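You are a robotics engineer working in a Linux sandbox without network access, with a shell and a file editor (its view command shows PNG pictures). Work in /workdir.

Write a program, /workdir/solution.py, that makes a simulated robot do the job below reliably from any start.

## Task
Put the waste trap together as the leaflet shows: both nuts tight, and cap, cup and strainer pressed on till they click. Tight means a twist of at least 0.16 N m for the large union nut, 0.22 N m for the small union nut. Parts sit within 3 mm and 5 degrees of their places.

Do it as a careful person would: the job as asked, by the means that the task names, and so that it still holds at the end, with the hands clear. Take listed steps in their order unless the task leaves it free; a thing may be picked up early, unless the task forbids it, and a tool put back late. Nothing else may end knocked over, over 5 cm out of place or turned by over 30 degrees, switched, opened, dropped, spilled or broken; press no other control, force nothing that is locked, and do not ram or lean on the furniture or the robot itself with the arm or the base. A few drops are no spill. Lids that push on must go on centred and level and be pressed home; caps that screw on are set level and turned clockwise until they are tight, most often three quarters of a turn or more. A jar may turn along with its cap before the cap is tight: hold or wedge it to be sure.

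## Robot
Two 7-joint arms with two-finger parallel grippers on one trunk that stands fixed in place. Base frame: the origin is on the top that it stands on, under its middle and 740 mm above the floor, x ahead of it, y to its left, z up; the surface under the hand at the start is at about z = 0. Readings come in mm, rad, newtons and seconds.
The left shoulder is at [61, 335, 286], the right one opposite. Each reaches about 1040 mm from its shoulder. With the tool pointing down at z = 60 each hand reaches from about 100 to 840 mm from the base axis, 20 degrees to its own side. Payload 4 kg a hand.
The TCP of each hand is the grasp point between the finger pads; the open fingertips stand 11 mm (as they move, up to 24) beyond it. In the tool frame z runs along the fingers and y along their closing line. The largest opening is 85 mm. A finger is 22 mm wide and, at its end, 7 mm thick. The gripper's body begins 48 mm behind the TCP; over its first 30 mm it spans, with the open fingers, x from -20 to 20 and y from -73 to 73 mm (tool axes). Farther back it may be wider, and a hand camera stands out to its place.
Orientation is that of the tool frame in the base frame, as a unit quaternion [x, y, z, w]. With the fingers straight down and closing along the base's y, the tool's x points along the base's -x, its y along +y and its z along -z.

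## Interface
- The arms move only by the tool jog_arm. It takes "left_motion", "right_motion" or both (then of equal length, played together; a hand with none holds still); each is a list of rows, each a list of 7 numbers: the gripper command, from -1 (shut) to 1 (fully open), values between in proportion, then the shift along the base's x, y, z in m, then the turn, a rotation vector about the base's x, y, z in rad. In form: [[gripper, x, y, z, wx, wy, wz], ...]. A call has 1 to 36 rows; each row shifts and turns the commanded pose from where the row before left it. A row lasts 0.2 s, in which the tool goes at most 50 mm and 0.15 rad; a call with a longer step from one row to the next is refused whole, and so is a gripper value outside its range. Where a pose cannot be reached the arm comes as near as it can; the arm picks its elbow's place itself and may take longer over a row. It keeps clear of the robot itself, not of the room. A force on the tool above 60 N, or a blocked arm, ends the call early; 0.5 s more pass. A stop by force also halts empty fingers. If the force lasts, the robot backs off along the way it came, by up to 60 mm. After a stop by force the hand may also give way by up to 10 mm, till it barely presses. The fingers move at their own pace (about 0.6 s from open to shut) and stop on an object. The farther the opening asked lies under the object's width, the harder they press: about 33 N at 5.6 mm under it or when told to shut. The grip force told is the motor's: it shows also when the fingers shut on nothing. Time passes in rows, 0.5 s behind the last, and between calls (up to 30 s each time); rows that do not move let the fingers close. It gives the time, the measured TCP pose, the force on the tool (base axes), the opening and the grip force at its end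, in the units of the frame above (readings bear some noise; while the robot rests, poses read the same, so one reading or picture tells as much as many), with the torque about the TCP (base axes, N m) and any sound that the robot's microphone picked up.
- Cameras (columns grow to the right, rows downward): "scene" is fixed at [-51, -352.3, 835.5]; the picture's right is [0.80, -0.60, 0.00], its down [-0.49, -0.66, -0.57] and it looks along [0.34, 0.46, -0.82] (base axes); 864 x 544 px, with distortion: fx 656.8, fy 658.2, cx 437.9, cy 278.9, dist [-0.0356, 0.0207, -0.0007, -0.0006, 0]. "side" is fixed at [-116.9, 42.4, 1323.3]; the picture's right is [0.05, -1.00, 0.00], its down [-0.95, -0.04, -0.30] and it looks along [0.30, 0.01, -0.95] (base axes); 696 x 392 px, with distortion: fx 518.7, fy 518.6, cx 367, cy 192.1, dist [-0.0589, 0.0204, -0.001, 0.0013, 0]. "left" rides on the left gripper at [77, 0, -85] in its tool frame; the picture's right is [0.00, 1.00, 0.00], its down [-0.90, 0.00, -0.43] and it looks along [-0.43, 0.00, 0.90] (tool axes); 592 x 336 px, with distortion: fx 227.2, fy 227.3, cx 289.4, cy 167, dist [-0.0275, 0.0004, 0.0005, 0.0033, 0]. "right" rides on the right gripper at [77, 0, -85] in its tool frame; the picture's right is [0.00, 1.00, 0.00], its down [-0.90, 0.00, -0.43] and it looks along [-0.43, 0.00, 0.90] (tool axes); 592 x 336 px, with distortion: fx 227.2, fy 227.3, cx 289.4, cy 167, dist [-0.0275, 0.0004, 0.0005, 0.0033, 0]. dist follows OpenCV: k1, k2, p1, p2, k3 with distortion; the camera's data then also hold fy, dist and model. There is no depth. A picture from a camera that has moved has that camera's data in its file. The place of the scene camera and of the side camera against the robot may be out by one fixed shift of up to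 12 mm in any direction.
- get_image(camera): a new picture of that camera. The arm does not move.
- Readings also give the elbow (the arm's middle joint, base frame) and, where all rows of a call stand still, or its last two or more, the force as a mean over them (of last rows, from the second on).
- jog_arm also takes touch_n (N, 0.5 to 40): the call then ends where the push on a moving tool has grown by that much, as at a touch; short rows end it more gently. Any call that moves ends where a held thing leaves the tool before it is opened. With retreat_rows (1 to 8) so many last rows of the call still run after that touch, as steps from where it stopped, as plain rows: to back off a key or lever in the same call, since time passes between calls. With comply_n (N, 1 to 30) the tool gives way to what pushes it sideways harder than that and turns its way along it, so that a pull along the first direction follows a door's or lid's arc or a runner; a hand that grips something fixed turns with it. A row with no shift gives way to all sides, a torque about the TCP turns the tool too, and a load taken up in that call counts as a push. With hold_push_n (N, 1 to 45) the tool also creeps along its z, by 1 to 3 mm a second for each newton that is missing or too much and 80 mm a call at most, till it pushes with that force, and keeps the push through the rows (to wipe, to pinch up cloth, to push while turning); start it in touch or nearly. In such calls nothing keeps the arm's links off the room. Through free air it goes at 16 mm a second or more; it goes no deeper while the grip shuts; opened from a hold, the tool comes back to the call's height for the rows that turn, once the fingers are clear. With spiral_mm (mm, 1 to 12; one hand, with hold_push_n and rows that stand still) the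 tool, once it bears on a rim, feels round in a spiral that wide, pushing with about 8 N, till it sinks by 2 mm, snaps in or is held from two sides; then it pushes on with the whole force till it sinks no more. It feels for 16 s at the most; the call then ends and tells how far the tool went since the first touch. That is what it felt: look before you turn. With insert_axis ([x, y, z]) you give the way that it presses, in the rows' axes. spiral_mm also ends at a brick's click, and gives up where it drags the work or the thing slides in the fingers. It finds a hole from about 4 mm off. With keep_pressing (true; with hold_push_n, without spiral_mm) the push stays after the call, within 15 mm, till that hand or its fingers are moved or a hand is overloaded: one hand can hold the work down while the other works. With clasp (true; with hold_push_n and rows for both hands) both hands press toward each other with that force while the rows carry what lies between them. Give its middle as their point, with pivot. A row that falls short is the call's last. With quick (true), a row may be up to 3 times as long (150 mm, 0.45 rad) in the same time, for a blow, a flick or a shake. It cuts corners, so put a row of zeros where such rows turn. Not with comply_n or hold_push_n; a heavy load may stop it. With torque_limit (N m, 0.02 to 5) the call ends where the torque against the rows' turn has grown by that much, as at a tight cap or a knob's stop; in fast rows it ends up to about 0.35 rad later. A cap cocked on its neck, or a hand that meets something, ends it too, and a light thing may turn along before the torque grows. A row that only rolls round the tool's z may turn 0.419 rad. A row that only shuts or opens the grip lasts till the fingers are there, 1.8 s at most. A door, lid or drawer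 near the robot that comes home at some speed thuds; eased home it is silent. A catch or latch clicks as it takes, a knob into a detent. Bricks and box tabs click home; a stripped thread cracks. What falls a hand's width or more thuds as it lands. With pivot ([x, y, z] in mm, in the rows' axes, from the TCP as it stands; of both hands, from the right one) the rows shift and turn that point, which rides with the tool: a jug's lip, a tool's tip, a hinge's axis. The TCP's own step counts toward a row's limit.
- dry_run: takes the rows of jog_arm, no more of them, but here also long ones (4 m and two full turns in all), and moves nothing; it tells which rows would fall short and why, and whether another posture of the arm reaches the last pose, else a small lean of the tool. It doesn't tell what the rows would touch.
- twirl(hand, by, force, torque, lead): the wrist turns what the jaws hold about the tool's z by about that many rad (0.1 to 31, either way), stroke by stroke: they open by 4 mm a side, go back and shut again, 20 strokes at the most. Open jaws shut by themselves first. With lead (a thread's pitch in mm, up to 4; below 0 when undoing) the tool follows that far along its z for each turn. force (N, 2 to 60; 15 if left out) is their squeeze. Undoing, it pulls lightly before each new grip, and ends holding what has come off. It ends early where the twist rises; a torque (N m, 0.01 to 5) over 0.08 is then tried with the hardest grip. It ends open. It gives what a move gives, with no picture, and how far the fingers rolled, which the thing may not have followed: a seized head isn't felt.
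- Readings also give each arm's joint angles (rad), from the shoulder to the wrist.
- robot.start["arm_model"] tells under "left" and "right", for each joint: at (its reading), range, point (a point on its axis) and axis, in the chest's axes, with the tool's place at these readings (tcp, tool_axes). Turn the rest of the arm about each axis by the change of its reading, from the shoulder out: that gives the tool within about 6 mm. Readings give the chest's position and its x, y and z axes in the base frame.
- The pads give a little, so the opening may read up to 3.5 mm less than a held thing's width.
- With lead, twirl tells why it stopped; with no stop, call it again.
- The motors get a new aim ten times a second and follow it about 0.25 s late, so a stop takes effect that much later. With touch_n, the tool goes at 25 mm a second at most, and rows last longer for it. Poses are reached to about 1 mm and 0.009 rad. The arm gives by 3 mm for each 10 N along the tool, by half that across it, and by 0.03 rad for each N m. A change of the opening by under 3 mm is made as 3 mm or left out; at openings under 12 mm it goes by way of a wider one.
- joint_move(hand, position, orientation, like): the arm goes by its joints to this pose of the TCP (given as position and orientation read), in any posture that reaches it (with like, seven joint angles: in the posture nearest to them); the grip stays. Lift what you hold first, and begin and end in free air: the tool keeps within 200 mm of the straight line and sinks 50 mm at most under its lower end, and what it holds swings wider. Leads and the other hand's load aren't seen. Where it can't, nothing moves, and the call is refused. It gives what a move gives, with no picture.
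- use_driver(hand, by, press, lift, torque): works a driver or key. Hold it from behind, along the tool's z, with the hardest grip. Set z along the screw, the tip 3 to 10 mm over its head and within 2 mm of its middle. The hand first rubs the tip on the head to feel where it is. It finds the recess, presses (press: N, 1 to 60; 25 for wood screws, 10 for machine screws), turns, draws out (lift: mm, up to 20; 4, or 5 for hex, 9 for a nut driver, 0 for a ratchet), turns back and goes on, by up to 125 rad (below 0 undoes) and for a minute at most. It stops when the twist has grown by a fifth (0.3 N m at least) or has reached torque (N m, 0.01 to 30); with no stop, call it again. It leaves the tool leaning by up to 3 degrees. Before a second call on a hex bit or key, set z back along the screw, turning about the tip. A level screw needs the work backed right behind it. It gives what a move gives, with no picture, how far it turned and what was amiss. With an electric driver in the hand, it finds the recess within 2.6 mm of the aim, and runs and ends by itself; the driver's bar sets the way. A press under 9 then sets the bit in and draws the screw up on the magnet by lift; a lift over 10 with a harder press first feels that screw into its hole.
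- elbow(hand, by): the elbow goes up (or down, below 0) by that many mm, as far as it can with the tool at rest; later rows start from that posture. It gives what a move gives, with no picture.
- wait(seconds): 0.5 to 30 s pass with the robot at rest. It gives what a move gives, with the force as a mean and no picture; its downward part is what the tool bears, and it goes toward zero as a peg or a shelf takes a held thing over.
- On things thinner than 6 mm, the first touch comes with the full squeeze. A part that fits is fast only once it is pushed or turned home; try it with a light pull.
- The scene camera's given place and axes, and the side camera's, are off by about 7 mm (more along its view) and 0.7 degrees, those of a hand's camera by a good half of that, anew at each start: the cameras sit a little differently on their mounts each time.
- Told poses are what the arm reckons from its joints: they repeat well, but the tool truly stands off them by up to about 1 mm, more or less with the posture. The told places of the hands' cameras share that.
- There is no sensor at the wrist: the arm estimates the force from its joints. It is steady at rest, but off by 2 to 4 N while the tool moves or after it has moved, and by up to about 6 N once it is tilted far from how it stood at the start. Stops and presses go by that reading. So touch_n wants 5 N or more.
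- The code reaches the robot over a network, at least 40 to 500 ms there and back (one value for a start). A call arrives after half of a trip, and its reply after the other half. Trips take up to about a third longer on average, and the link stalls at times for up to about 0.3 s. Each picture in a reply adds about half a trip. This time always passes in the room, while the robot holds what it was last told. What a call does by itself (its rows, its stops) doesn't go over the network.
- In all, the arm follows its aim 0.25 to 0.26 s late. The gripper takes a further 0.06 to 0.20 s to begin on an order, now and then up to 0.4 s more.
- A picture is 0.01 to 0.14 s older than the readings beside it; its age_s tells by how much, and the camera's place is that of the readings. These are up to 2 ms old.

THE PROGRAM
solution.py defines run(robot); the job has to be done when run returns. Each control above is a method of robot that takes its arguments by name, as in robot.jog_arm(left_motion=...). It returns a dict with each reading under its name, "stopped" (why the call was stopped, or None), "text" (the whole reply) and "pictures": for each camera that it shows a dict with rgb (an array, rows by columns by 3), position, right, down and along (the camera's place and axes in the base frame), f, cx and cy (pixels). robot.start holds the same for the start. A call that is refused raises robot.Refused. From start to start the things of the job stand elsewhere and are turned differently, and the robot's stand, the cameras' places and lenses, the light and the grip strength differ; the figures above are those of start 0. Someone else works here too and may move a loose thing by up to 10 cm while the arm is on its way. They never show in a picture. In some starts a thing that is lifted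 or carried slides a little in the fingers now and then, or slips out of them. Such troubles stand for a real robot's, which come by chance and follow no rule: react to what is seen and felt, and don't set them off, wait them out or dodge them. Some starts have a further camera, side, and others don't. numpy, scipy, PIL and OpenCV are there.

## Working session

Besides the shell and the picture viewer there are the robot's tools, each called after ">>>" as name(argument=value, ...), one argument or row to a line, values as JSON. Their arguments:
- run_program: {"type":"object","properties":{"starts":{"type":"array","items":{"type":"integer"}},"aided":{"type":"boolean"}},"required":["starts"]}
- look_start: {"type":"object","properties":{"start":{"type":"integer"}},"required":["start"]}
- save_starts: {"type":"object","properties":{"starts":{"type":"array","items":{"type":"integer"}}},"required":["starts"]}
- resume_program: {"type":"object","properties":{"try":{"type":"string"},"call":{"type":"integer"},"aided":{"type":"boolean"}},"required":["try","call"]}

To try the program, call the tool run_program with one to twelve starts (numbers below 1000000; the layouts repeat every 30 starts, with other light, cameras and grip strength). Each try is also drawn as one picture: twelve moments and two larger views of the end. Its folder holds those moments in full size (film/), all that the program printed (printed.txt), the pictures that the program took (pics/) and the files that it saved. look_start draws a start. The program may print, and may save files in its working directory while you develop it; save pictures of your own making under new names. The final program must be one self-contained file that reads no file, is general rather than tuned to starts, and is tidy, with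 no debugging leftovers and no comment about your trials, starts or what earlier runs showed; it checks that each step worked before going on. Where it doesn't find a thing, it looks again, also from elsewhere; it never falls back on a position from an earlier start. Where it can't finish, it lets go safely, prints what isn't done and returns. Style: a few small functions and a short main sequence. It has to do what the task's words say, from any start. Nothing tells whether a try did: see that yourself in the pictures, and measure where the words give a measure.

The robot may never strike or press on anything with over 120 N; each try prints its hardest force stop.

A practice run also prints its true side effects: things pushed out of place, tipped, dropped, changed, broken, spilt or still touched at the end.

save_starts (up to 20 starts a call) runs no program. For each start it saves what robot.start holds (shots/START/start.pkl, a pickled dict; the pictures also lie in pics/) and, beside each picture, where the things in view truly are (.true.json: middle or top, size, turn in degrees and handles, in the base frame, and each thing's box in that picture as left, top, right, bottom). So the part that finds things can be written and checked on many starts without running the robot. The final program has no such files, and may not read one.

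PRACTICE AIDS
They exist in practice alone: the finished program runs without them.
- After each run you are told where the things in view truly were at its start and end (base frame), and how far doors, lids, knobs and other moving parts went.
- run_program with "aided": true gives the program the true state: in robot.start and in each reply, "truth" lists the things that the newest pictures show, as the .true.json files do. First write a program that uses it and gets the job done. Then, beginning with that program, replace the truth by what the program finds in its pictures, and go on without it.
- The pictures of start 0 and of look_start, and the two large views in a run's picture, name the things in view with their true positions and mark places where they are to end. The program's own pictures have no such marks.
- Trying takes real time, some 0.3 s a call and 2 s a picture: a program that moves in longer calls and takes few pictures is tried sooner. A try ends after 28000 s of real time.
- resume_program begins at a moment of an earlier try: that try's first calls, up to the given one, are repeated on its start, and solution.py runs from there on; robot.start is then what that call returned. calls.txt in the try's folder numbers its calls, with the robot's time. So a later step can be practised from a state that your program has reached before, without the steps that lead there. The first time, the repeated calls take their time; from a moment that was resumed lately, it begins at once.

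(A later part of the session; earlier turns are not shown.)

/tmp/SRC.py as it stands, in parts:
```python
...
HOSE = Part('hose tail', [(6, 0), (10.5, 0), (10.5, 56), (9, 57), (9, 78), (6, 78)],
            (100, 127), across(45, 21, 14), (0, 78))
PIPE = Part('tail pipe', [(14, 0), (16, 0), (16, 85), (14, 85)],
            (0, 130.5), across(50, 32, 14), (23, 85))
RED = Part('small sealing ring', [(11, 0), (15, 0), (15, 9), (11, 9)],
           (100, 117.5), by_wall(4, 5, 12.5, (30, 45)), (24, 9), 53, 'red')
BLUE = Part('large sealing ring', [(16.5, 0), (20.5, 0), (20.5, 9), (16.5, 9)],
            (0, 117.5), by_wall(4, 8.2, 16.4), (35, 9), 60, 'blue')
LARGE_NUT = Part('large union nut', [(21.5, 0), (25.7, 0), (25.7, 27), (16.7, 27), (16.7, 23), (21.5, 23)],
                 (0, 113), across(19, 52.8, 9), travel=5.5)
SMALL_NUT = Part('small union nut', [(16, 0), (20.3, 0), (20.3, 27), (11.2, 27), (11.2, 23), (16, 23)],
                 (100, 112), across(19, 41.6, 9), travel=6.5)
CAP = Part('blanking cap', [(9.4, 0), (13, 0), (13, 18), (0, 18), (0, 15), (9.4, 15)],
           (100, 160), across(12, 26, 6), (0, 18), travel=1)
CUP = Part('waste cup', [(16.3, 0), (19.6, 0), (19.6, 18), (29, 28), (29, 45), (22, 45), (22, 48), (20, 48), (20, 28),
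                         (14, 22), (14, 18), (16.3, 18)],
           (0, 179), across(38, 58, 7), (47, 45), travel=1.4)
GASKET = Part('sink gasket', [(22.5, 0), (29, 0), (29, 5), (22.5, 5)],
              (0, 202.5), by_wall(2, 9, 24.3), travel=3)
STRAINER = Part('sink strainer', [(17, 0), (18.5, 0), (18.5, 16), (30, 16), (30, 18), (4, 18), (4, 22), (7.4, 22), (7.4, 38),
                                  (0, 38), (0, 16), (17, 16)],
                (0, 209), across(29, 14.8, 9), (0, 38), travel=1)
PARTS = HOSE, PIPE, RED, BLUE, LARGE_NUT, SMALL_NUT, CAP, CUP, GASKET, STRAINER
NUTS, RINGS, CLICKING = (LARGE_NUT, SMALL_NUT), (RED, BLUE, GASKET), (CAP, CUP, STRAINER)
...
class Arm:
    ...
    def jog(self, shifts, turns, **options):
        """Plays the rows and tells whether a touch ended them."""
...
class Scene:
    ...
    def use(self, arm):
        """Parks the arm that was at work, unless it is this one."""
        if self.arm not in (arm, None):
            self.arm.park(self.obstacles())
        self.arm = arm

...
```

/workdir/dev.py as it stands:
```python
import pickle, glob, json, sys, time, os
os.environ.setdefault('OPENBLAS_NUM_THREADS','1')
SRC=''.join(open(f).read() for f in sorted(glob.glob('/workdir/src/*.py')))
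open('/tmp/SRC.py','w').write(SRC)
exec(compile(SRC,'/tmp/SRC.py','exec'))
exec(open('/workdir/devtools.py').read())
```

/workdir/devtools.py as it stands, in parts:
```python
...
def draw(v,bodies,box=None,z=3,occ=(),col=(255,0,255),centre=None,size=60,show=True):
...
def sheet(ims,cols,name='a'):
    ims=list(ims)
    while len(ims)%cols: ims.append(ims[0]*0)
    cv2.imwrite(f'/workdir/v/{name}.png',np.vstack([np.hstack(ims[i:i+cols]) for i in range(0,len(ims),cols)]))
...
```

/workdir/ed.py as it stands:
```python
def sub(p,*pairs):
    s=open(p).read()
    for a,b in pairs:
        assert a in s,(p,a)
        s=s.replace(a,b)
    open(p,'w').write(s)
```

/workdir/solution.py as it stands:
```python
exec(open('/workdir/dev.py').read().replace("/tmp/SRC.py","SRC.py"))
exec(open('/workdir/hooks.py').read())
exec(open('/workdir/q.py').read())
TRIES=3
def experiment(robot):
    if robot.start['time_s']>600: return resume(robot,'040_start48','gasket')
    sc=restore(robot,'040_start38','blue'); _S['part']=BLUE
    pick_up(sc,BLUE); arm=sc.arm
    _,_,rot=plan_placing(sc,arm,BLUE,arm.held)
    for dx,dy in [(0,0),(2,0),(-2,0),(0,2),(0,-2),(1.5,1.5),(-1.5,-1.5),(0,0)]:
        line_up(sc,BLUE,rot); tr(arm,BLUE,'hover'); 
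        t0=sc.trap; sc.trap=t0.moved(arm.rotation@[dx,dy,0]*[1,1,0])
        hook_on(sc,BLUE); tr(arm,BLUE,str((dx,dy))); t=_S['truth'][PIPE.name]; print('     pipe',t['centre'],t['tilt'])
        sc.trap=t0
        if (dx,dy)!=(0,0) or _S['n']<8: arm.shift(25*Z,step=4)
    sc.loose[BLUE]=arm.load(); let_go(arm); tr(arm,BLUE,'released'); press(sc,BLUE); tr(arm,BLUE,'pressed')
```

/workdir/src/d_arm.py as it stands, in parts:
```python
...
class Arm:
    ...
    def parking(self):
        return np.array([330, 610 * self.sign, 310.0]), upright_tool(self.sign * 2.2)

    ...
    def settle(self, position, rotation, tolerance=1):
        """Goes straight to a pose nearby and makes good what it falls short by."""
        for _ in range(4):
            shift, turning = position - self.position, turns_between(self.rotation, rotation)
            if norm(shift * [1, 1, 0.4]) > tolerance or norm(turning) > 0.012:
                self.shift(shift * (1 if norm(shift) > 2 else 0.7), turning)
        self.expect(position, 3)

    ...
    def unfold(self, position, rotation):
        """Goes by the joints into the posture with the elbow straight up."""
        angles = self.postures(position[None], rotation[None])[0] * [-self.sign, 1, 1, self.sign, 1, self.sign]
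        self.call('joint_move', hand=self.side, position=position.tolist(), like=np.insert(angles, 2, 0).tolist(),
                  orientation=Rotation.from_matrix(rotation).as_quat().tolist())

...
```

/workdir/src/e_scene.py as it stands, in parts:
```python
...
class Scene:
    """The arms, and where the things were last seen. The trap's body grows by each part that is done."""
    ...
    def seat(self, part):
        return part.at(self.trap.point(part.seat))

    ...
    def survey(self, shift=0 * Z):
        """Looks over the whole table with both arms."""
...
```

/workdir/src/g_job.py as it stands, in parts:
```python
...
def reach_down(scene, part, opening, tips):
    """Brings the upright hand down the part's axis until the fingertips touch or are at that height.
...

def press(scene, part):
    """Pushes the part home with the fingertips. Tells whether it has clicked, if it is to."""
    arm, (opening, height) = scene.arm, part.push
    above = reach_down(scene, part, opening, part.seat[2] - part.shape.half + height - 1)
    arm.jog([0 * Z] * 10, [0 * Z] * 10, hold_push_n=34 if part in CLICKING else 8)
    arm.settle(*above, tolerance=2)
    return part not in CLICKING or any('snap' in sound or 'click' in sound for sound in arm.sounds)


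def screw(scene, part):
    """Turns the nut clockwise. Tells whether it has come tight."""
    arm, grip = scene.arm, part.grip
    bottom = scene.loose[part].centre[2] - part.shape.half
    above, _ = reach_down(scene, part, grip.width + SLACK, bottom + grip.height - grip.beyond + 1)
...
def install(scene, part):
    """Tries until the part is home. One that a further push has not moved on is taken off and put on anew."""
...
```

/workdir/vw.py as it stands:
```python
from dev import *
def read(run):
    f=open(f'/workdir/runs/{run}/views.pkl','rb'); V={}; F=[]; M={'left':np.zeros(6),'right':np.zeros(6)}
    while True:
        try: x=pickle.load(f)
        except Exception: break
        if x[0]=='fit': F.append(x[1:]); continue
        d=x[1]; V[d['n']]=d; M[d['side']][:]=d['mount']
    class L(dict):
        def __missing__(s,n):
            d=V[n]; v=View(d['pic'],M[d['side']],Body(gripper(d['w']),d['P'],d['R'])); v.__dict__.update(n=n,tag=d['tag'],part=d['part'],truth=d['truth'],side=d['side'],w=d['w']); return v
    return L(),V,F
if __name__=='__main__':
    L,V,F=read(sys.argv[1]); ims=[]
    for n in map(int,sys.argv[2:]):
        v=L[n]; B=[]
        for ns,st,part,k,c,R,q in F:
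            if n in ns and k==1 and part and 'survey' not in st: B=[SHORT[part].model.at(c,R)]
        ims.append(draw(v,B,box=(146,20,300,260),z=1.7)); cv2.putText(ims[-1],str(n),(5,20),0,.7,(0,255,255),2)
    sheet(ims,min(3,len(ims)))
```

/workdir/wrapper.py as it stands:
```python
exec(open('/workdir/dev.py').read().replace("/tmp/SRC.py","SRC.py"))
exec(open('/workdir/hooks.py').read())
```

>>> resume_program(
  try="040_start38",
  call=121,
  aided=true,
)

```text
start 38: the program ran to its end; ended at 406 s after 121 calls; force stops 0; side effects: none; picture: runs/041_start38/film.png
truly, at the start (base frame, mm): bottle trap middle [300.0, 75.0, 61.0], turned 173.0 degrees; tail pipe middle [466.0, 251.0, 51.0], turned 131.0 degrees; hose tail middle [454.0, -22.0, 47.0], turned 46.0 degrees; large sealing ring middle [373.0, 243.0, 13.0], turned -88.0 degrees; small sealing ring middle [339.0, -52.0, 13.0], turned -146.0 degrees; sink gasket middle [303.0, 321.0, 19.0], turned -88.0 degrees; large union nut middle [265.0, 245.0, 22.0], turned -88.0 degrees; small union nut middle [367.0, -114.0, 22.0], turned 102.0 degrees; blanking cap middle [240.0, -127.0, 17.0], turned 37.0 degrees; waste cup middle [394.0, 410.0, 26.0], turned -57.0 degrees; sink strainer middle [412.0, -202.0, 24.0], turned 57.0 degrees; waste trap leaflet middle [611.0, 60.0, 133.0], turned -89.0 degrees; green work board middle [349.0, 88.0, 12.0], turned -88.0 degrees
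truly, at the end (base frame, mm): bottle trap middle [300.0, 75.0, 61.0], turned 173.0 degrees; tail pipe middle [345.0, 71.0, 131.0], turned 110.0 degrees; hose tail middle [246.0, 83.0, 127.0], turned 75.0 degrees; large sealing ring middle [345.0, 70.0, 170.0], turned -117.0 degrees; small sealing ring middle [246.0, 84.0, 118.0], turned 73.0 degrees; sink gasket middle [303.0, 321.0, 19.0], turned -88.0 degrees; large union nut middle [265.0, 245.0, 22.0], turned -88.0 degrees; small union nut middle [367.0, -114.0, 22.0], turned 102.0 degrees; blanking cap middle [240.0, -127.0, 17.0], turned 37.0 degrees; waste cup middle [394.0, 410.0, 26.0], turned -57.0 degrees; sink strainer middle [412.0, -202.0, 24.0], turned 57.0 degrees; green work board middle [349.0, 88.0, 12.0], turned -88.0 degrees; waste trap leaflet middle [611.0, 60.0, 133.0], turned -89.0 degrees
hover [340.   55.6 223.6] w 7.6 32.2 f [-0.1  0.1 -1.5] | [346.0, 70.0, 200.0] 2
(0, 0) [340.4  55.3 197.7] w 7.6 32.9 f [0.6 0.2 1.2] | [345.0, 70.0, 175.0] 1
     pipe [345.0, 71.0, 131.0] 0
hover [339.8  55.1 224.1] w 7.6 33.2 f [ 1.5  0.5 -0.6] | [346.0, 70.0, 201.0] 2
(2, 0) [342.1  55.3 197.9] w 7.6 32.5 f [1.  0.6 1.6] | [346.0, 70.0, 175.0] 4
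     pipe [345.0, 71.0, 131.0] 0
hover [340.   56.1 222.3] w 7.6 32.9 f [ 1.5 -1.1  1.5] | [346.0, 70.0, 199.0] 2
(-2, 0) [339.2  56.6 198.3] w 7.6 32.6 f [1.4 1.5 1.7] | [344.0, 70.0, 175.0] 1
     pipe [345.0, 71.0, 131.0] 1
hover [340.9  56.3 223.2] w 7.6 32.7 f [1.1 0.3 0.8] | [347.0, 70.0, 200.0] 2
(0, 2) [339.2  54.4 197.9] w 7.6 33.1 f [1.7 1.  1.4] | [344.0, 68.0, 175.0] 1
     pipe [344.0, 70.0, 131.0] 1
hover [340.4  56.2 223.7] w 7.6 32.8 f [-0.3 -0.3  0.7] | [346.0, 70.0, 201.0] 2
(0, -2) [340.2  57.4 198.4] w 7.6 33.0 f [ 1.4 -0.4  2.2] | [346.0, 71.0, 175.0] 0
     pipe [345.0, 71.0, 131.0] 0
hover [339.7  56.6 222.6] w 7.6 32.9 f [ 0.3 -0.7  0.8] | [345.0, 71.0, 200.0] 2
(1.5, 1.5) [340.9  55.2 198. ] w 7.6 32.7 f [2.  0.9 1.8] | [345.0, 69.0, 175.0] 2
     pipe [345.0, 70.0, 131.0] 0
hover [340.2  56.7 222.4] w 7.6 33.3 f [ 0.1 -1.   0.5] | [346.0, 70.0, 200.0] 2
(-1.5, -1.5) [338.5  58.5 198.4] w 7.6 32.8 f [ 1.1 -0.8  2.1] | [344.0, 72.0, 175.0] 0
     pipe [344.0, 71.0, 131.0] 1
hover [339.5  56.9 222.6] w 7.6 33.0 f [ 1.3 -0.9  0. ] | [346.0, 71.0, 200.0] 2
(0, 0) [339.9  56.  198.4] w 7.6 33.2 f [-0.6 -0.1  2.2] | [345.0, 70.0, 175.0] 0
     pipe [345.0, 70.0, 131.0] 0
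released [338.4  58.8 228.6] w 17.6 0.2 f [ 0.7 -0.3 -0.9] | [345.0, 69.0, 171.0] 17
pressed [345.6  70.  227.7] w 34.8 0.0 f [ 1.6 -1.1  0.6] | [345.0, 70.0, 170.0] 17
sim 405.8 real 403 cpu 9 views 35
```

>>> resume_program(
  try="040_start48",
  call=266,
  aided=true,
)

```text
start 48: the program ran to its end; ended at 794 s after 63 calls; force stops 0; side effects: none; picture: runs/042_start48/film.png
truly, at the start (base frame, mm): bottle trap middle [346.0, 130.0, 61.0], turned -90.0 degrees; tail pipe middle [452.0, 237.0, 51.0], turned -72.0 degrees; hose tail middle [466.0, -67.0, 47.0], turned 42.0 degrees; large sealing ring middle [378.0, 366.0, 13.0], turned 60.0 degrees; small sealing ring middle [321.0, -159.0, 9.0], turned 103.0 degrees; sink gasket middle [305.0, 365.0, 19.0], turned -90.0 degrees; large union nut middle [241.0, 22.0, 22.0], turned 180.0 degrees; small union nut middle [235.0, -63.0, 22.0], turned 18.0 degrees; blanking cap middle [324.0, -112.0, 17.0], turned 100.0 degrees; waste cup middle [469.0, 376.0, 32.0], turned -96.0 degrees; sink strainer middle [429.0, -139.0, 27.0], turned 44.0 degrees; waste trap leaflet middle [615.0, 130.0, 133.0], turned -90.0 degrees; green work board middle [345.0, 130.0, 12.0], turned -90.0 degrees
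truly, at the end (base frame, mm): bottle trap middle [345.0, 130.0, 61.0], turned -91.0 degrees; tail pipe middle [346.0, 176.0, 131.0], turned -69.0 degrees; hose tail middle [342.0, 76.0, 127.0], turned 56.0 degrees; large sealing ring middle [345.0, 175.0, 118.0], turned 44.0 degrees; small sealing ring middle [342.0, 75.0, 117.0], turned 101.0 degrees; sink gasket middle [345.0, 175.0, 203.0], turned -91.0 degrees; large union nut middle [345.0, 175.0, 113.0], turned -149.0 degrees; small union nut middle [343.0, 75.0, 112.0], turned 34.0 degrees; blanking cap middle [343.0, 75.0, 160.0], turned 114.0 degrees; waste cup middle [345.0, 175.0, 179.0], turned -127.0 degrees; sink strainer middle [345.0, 175.0, 209.0], turned 73.0 degrees; tea towel middle [550.0, 804.0, 19.0], its own corners [[548.0, 924.0, 1.0], [502.0, 832.0, 1.0], [587.0, 677.0, 1.0], [499.0, 752.0, 21.0]], 20% lying open
done ['hose', 'pipe', 'red', 'blue', 'lnut', 'snut', 'cap', 'cup', 'gasket', 'strainer']
sim 794.2 real 262 cpu 12 views 14
```

```bash
cd /workdir; tail -22 runs/041_start38/log.txt | cut -c1-150 | sed 's/  */ /g'; ./lgp 042_start48 gasket 100 140 | grep -vE "refine v.*solids 1[0-9]|view" | sed -n '12,60p'; python - <<'E'
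from vw import *
L,V,F=read('041_start38'); n=max(V)
sheet([draw(L[k],[],centre=(345,70,172),size=55,z=4.5) for k in (n-2,n-1,n)],3)
E
```

```text
 386.5 refine v[30] solids 1 <[314.5 46.6 199.8] t1.2> d[-0. 0.1 -0.1] rot[ 0.7 0.6 -0. ] q 0.62 
 386.5 > track_trap [call 106]
 386.5 refine v[30] solids 10 <[345.7 69.2 0. ] t0.0> d[-0.2 0.2 0. ] rot[ 0. 0. -0.2] q 0.58 
 388.0 . l [339.5 56.9 222.6] f [ 1.3 -0.9 0. ] w 7.6 33.0 q3 0.4 q7 -0.4 
 388.0 view 31 ([346.0, 71.0, 200.0], 2) ('trap', array([344.8, 70.5, 0. ]), 173.0)
 388.0 > hook_on blue [call 108]
 390.5 . l [352.3 53.4 211.6] f [0.4 0.4 0. ] w 7.6 32.8 q3 0.4 q7 -0.1 
 392.1 . l [352. 53. 202.5] f [1.8 0.2 1. ] w 7.6 33.0 q3 0.4 q7 -0.1 
 393.3 . l [346.9 55.2 202.4] f [ 1.4 -0.5 0.6] w 7.6 32.8 q3 0.4 q7 -0.1 
 394.7 . l [340.1 55.8 198.9] f [ 0.2 -0.7 -0.2] w 7.6 33.1 q3 0.4 q7 -0.3 
 396.1 . l [339.9 56. 198.4] f [-0.6 -0.1 2.2] w 7.6 33.2 q3 0.4 q7 -0.3 ["stopped in row 4 (left hand): the force on the tool changed by as much
 396.1 view 32 ([345.0, 70.0, 175.0], 0) ('trap', array([344.8, 70.5, 0. ]), 173.0)
 397.2 . l [339.8 56.3 198.1] f [ 0.1 -0.9 1.4] w 17.6 0.1 q3 0.4 q7 -0.3 
 398.2 . l [338.4 58.8 228.6] f [ 0.7 -0.3 -0.9] w 17.6 0.2 q3 0.4 q7 -0.3 
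 398.2 view 33 ([345.0, 69.0, 171.0], 17) ('trap', array([344.8, 70.5, 0. ]), 173.0)
 398.2 > press blue [call 117]
 399.6 . l [346.2 69.7 230.6] f [-0.1 -0.3 1.1] w 34.8 0.0 q3 0.5 q7 -0.3 
 402.2 . l [345.8 69.8 192.8] f [ 0.9 -0.4 2. ] w 35.1 0.7 q3 0.4 q7 -0.3 ["stopped in row 10 (left hand): the force on the tool changed by as muc
 404.8 . l [346.2 68.8 191.9] f [ 1.1 -0.3 8. ] w 35.1 0.3 q3 0.4 q7 -0.3 
 405.8 . l [345.6 70. 227.7] f [ 1.6 -1.1 0.6] w 34.8 0.0 q3 0.4 q7 -0.3 
 405.8 < press True
 405.8 view 34 ([345.0, 70.0, 170.0], 17) ('trap', array([344.8, 70.5, 0. ]), 173.0)
 678.9 refine v[0, 1] solids 1 <[304.2 364.3 19.3] t0.4> d[-0.4 1.3 0.8] rot[ 0.2 -0.4 -0. ] q 0.47 
 678.9 refine v[0, 1] solids 1 <[304.2 364.3 19.3] t0.5> d[0.3 0. 0.2] rot[0.2 0.5 0. ] q 0.47 
 678.9 refine v[0, 1] solids 1 <[304.2 364.3 19.3] t179.5> d[ 0.2 -0.1 0.3] rot[0.5 1.3 0. ] q 0.47 
 678.9 refine v[0, 1] solids 1 <[304.2 364.3 19.3] t0.5> d[0.2 0.1 0.4] rot[0.4 0.9 0. ] q 0.47 
 678.9 < agreement 0.45
 678.9 < plan_grasp G(right [297.9 340.8 42.7] slant 0 open 25 [1.23 1.3 0.42 0. 1.42 1.49])
 687.3 . r [297.4 339.7 98.2] f [ 0.6 0. -3.2] w 25.2 0.1 
 687.3 > confirm gasket [call 10]
 687.3 refine v[0, 1, 2] solids 1 <[304.2 364.3 19.2] t0.8> d[0. 0. 0.7] rot[ 0.8 -0. -0. ] q 0.47 
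 687.3 < agreement 0.49
 688.7 . r [297.9 340.8 98.5] f [ 0.4 -0.5 -3.6] w 25.2 0.2 
 691.7 . r [297.3 340.1 41.8] f [ 1.3 0.8 -1.3] w 25.2 0.0 
 693.6 . r [297.8 341. 38.6] f [ 0.3 -1.2 2.3] w 25.2 0.1 
 694.9 . r [298. 341.7 39. ] f [-0.1 0.3 1. ] w 8.5 43.8 
 696.1 . r [297.4 340.3 62.4] f [-0.1 -0.1 -2.3] w 8.5 43.7 
 696.1 > put_on gasket [call 15]
 696.1 > line_up gasket [ 1. -0.3 0. -0.3 -1. 0. 0. 0. -1. ] [call 15]
 699.3 . r [291.1 162.9 247.9] f [ 0.8 0.3 -1.5] w 8.5 43.7 
 699.3 refine v[3] solids 1 <[297. 186.4 227.1] t2.0> d[-0.4 0. -0.3] rot[-0.5 2.3 -0. ] q 0.43 
 699.3 refine v[3] solids 1 <[297.5 185.5 227.2] t3.2> d[ 0.1 -0.8 -0.2] rot[2.6 2.6 0. ] q 0.52 
 699.3 > track_trap [call 17]
 701.2 . r [337.6 152.7 247.6] f [-0.4 0.9 -3.5] w 8.5 43.8 
 701.2 > lower gasket [call 18]
 703.1 . r [337.6 152.9 226.9] f [ 0.4 0.8 -0.4] w 8.5 43.9 ["row 5: TOUCH; the commanded pose now lies on the row's line, as far along as t
 704.2 . r [337.6 152.9 226.7] f [ 1.2 1.9 -2.3] w 18.5 0.0 
 705.2 . r [336. 154.4 257.2] f [ 0.9 0.1 -1. ] w 18.5 0.1 
 705.2 < put_on True
 705.2 > square_up gasket [call 21]
 707.1 . r [345. 174.7 263.1] f [ 0.1 -0.7 -3.3] w 68.8 0.0 
 709.9 . r [344.9 174.4 209.3] f [-1.4 0.9 -1.3] w 68.8 0.1 
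 711.0 . r [345.3 175.4 210.4] f [-0.2 4. -1.7] w 58.1 8.0 
 712.0 . r [344.6 174.5 209.3] f [-0.3 -0.5 -2.6] w 68.5 0.1 
 715.5 . r [344.4 174.4 209.4] f [-0.5 0.6 -2.1] w 68.5 0.0 
 716.5 . r [344.1 174.4 209.4] f [-1.8 2.5 -0.7] w 58.1 16.8 
 717.6 . r [344.1 174.3 209.3] f [-0.4 1.4 0.4] w 68.5 0.0 
 718.9 . r [344.7 174.7 263.9] f [-0.7 0.7 -0.8] w 68.5 0.0 
 718.9 < square_up True
 718.9 > inspect gasket [call 29]
 720.4 . r [313.8 122.5 262. ] f [ 3. 1.3 -1.1] w 85.1 0.0 
 724.2 . r [375. 157.1 262.5] f [-0.8 0.2 -3. ] w 85.1 0.0 
 730.2 . r [314.3 192. 262.6] f [ 0.3 0.6 -2.6] w 85.1 0.1 
 730.2 > track_trap [call 35]
 730.2 refine v[4, 5, 6] solids 1 <[344.1 175. 202.7] t1.8> d[0.1 0.2 0.2] rot[-1.8 -0.2 0. ] q 0.48 
 730.2 < offset (0.23, 0.21, 0.03)
 730.2 < seated True
 730.2 < install True
```

View /workdir/v/a.png

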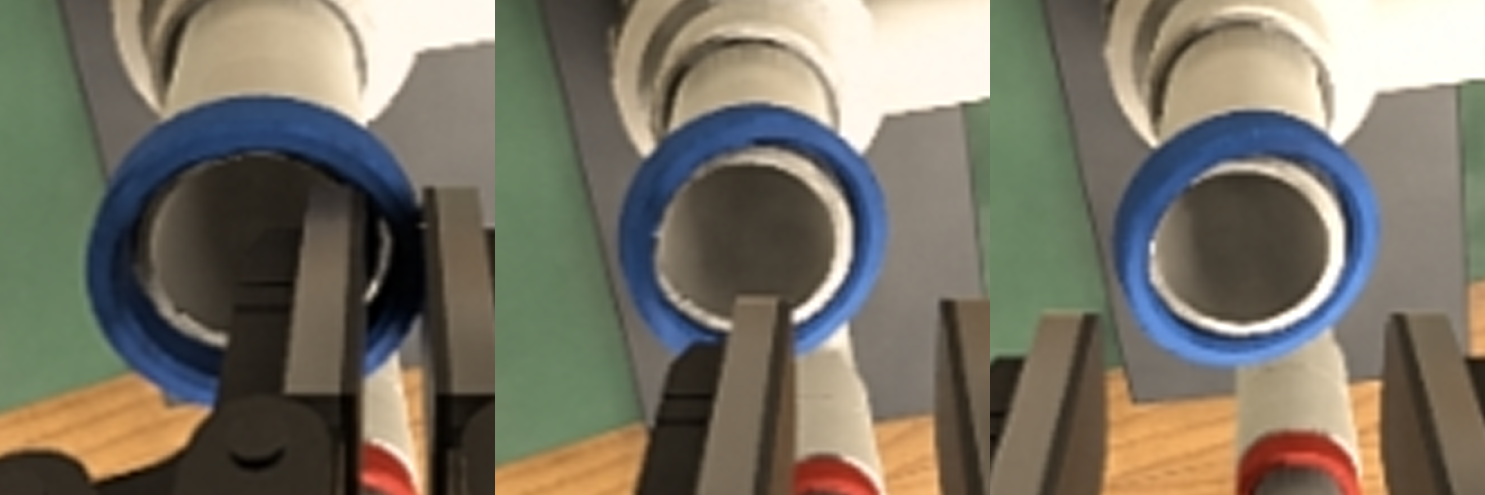

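```bash
cd /workdir; python - <<'E'
import ed
ed.sub('src/g_job.py',
('''def press(scene, part):
    """Pushes the part home with the fingertips. Tells whether it has clicked, if it is to."""
    arm, (opening, height) = scene.arm, part.push
    above = reach_down(scene, part, opening, part.seat[2] - part.shape.half + height - 1)
    arm.jog([0 * Z] * 10, [0 * Z] * 10, hold_push_n=34 if part in CLICKING else 8)
    arm.settle(*above, tolerance=2)
    return part not in CLICKING or any('snap' in sound or 'click' in sound for sound in arm.sounds)
''','''def press(scene, part):
    """Pushes the part home with the fingertips. Tells whether it has clicked, if it is to.

    A ring is first tamped flush with its tube's rim, where it tends to jam askew.
    """
    arm, bottom = scene.arm, part.seat[2] - part.shape.half
    strokes = [(part.push[0] - 11, part.travel)] * (part in RINGS) + [part.push]
    for opening, height in strokes:
        above = reach_down(scene, part, opening, bottom + height - 1)
        arm.jog([0 * Z] * 10, [0 * Z] * 10, hold_push_n=34 if part in CLICKING else 9)
        arm.settle(*above, tolerance=2)
    return part not in CLICKING or any('snap' in sound or 'click' in sound for sound in arm.sounds)
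'''))
E
cp wrapper.py solution.py; cat >> solution.py <<'E'
TRIES=6
def experiment(robot):
    scene = Scene(robot)
    for arm in scene.arms: arm.unfold(*arm.parking())
    scene.survey()
    NEED={RED:HOSE,SMALL_NUT:RED,CAP:SMALL_NUT,BLUE:PIPE,LARGE_NUT:BLUE,CUP:LARGE_NUT,GASKET:CUP,STRAINER:GASKET}
    for part in PARTS:
        if part in NEED and NEED[part] not in scene.done: continue
        if not install(scene, part) and scene.arm.held: break
    scene.use(None)
    print('not done:', [NAME[part] for part in PARTS if part not in scene.done])
E
cp solution.py batch.py; python -c "from dev import *"; free -m
```

```text
               total        used        free      shared  buff/cache   available
Mem:            3984         361        3528          13         320        3623
Swap:              0           0           0
```

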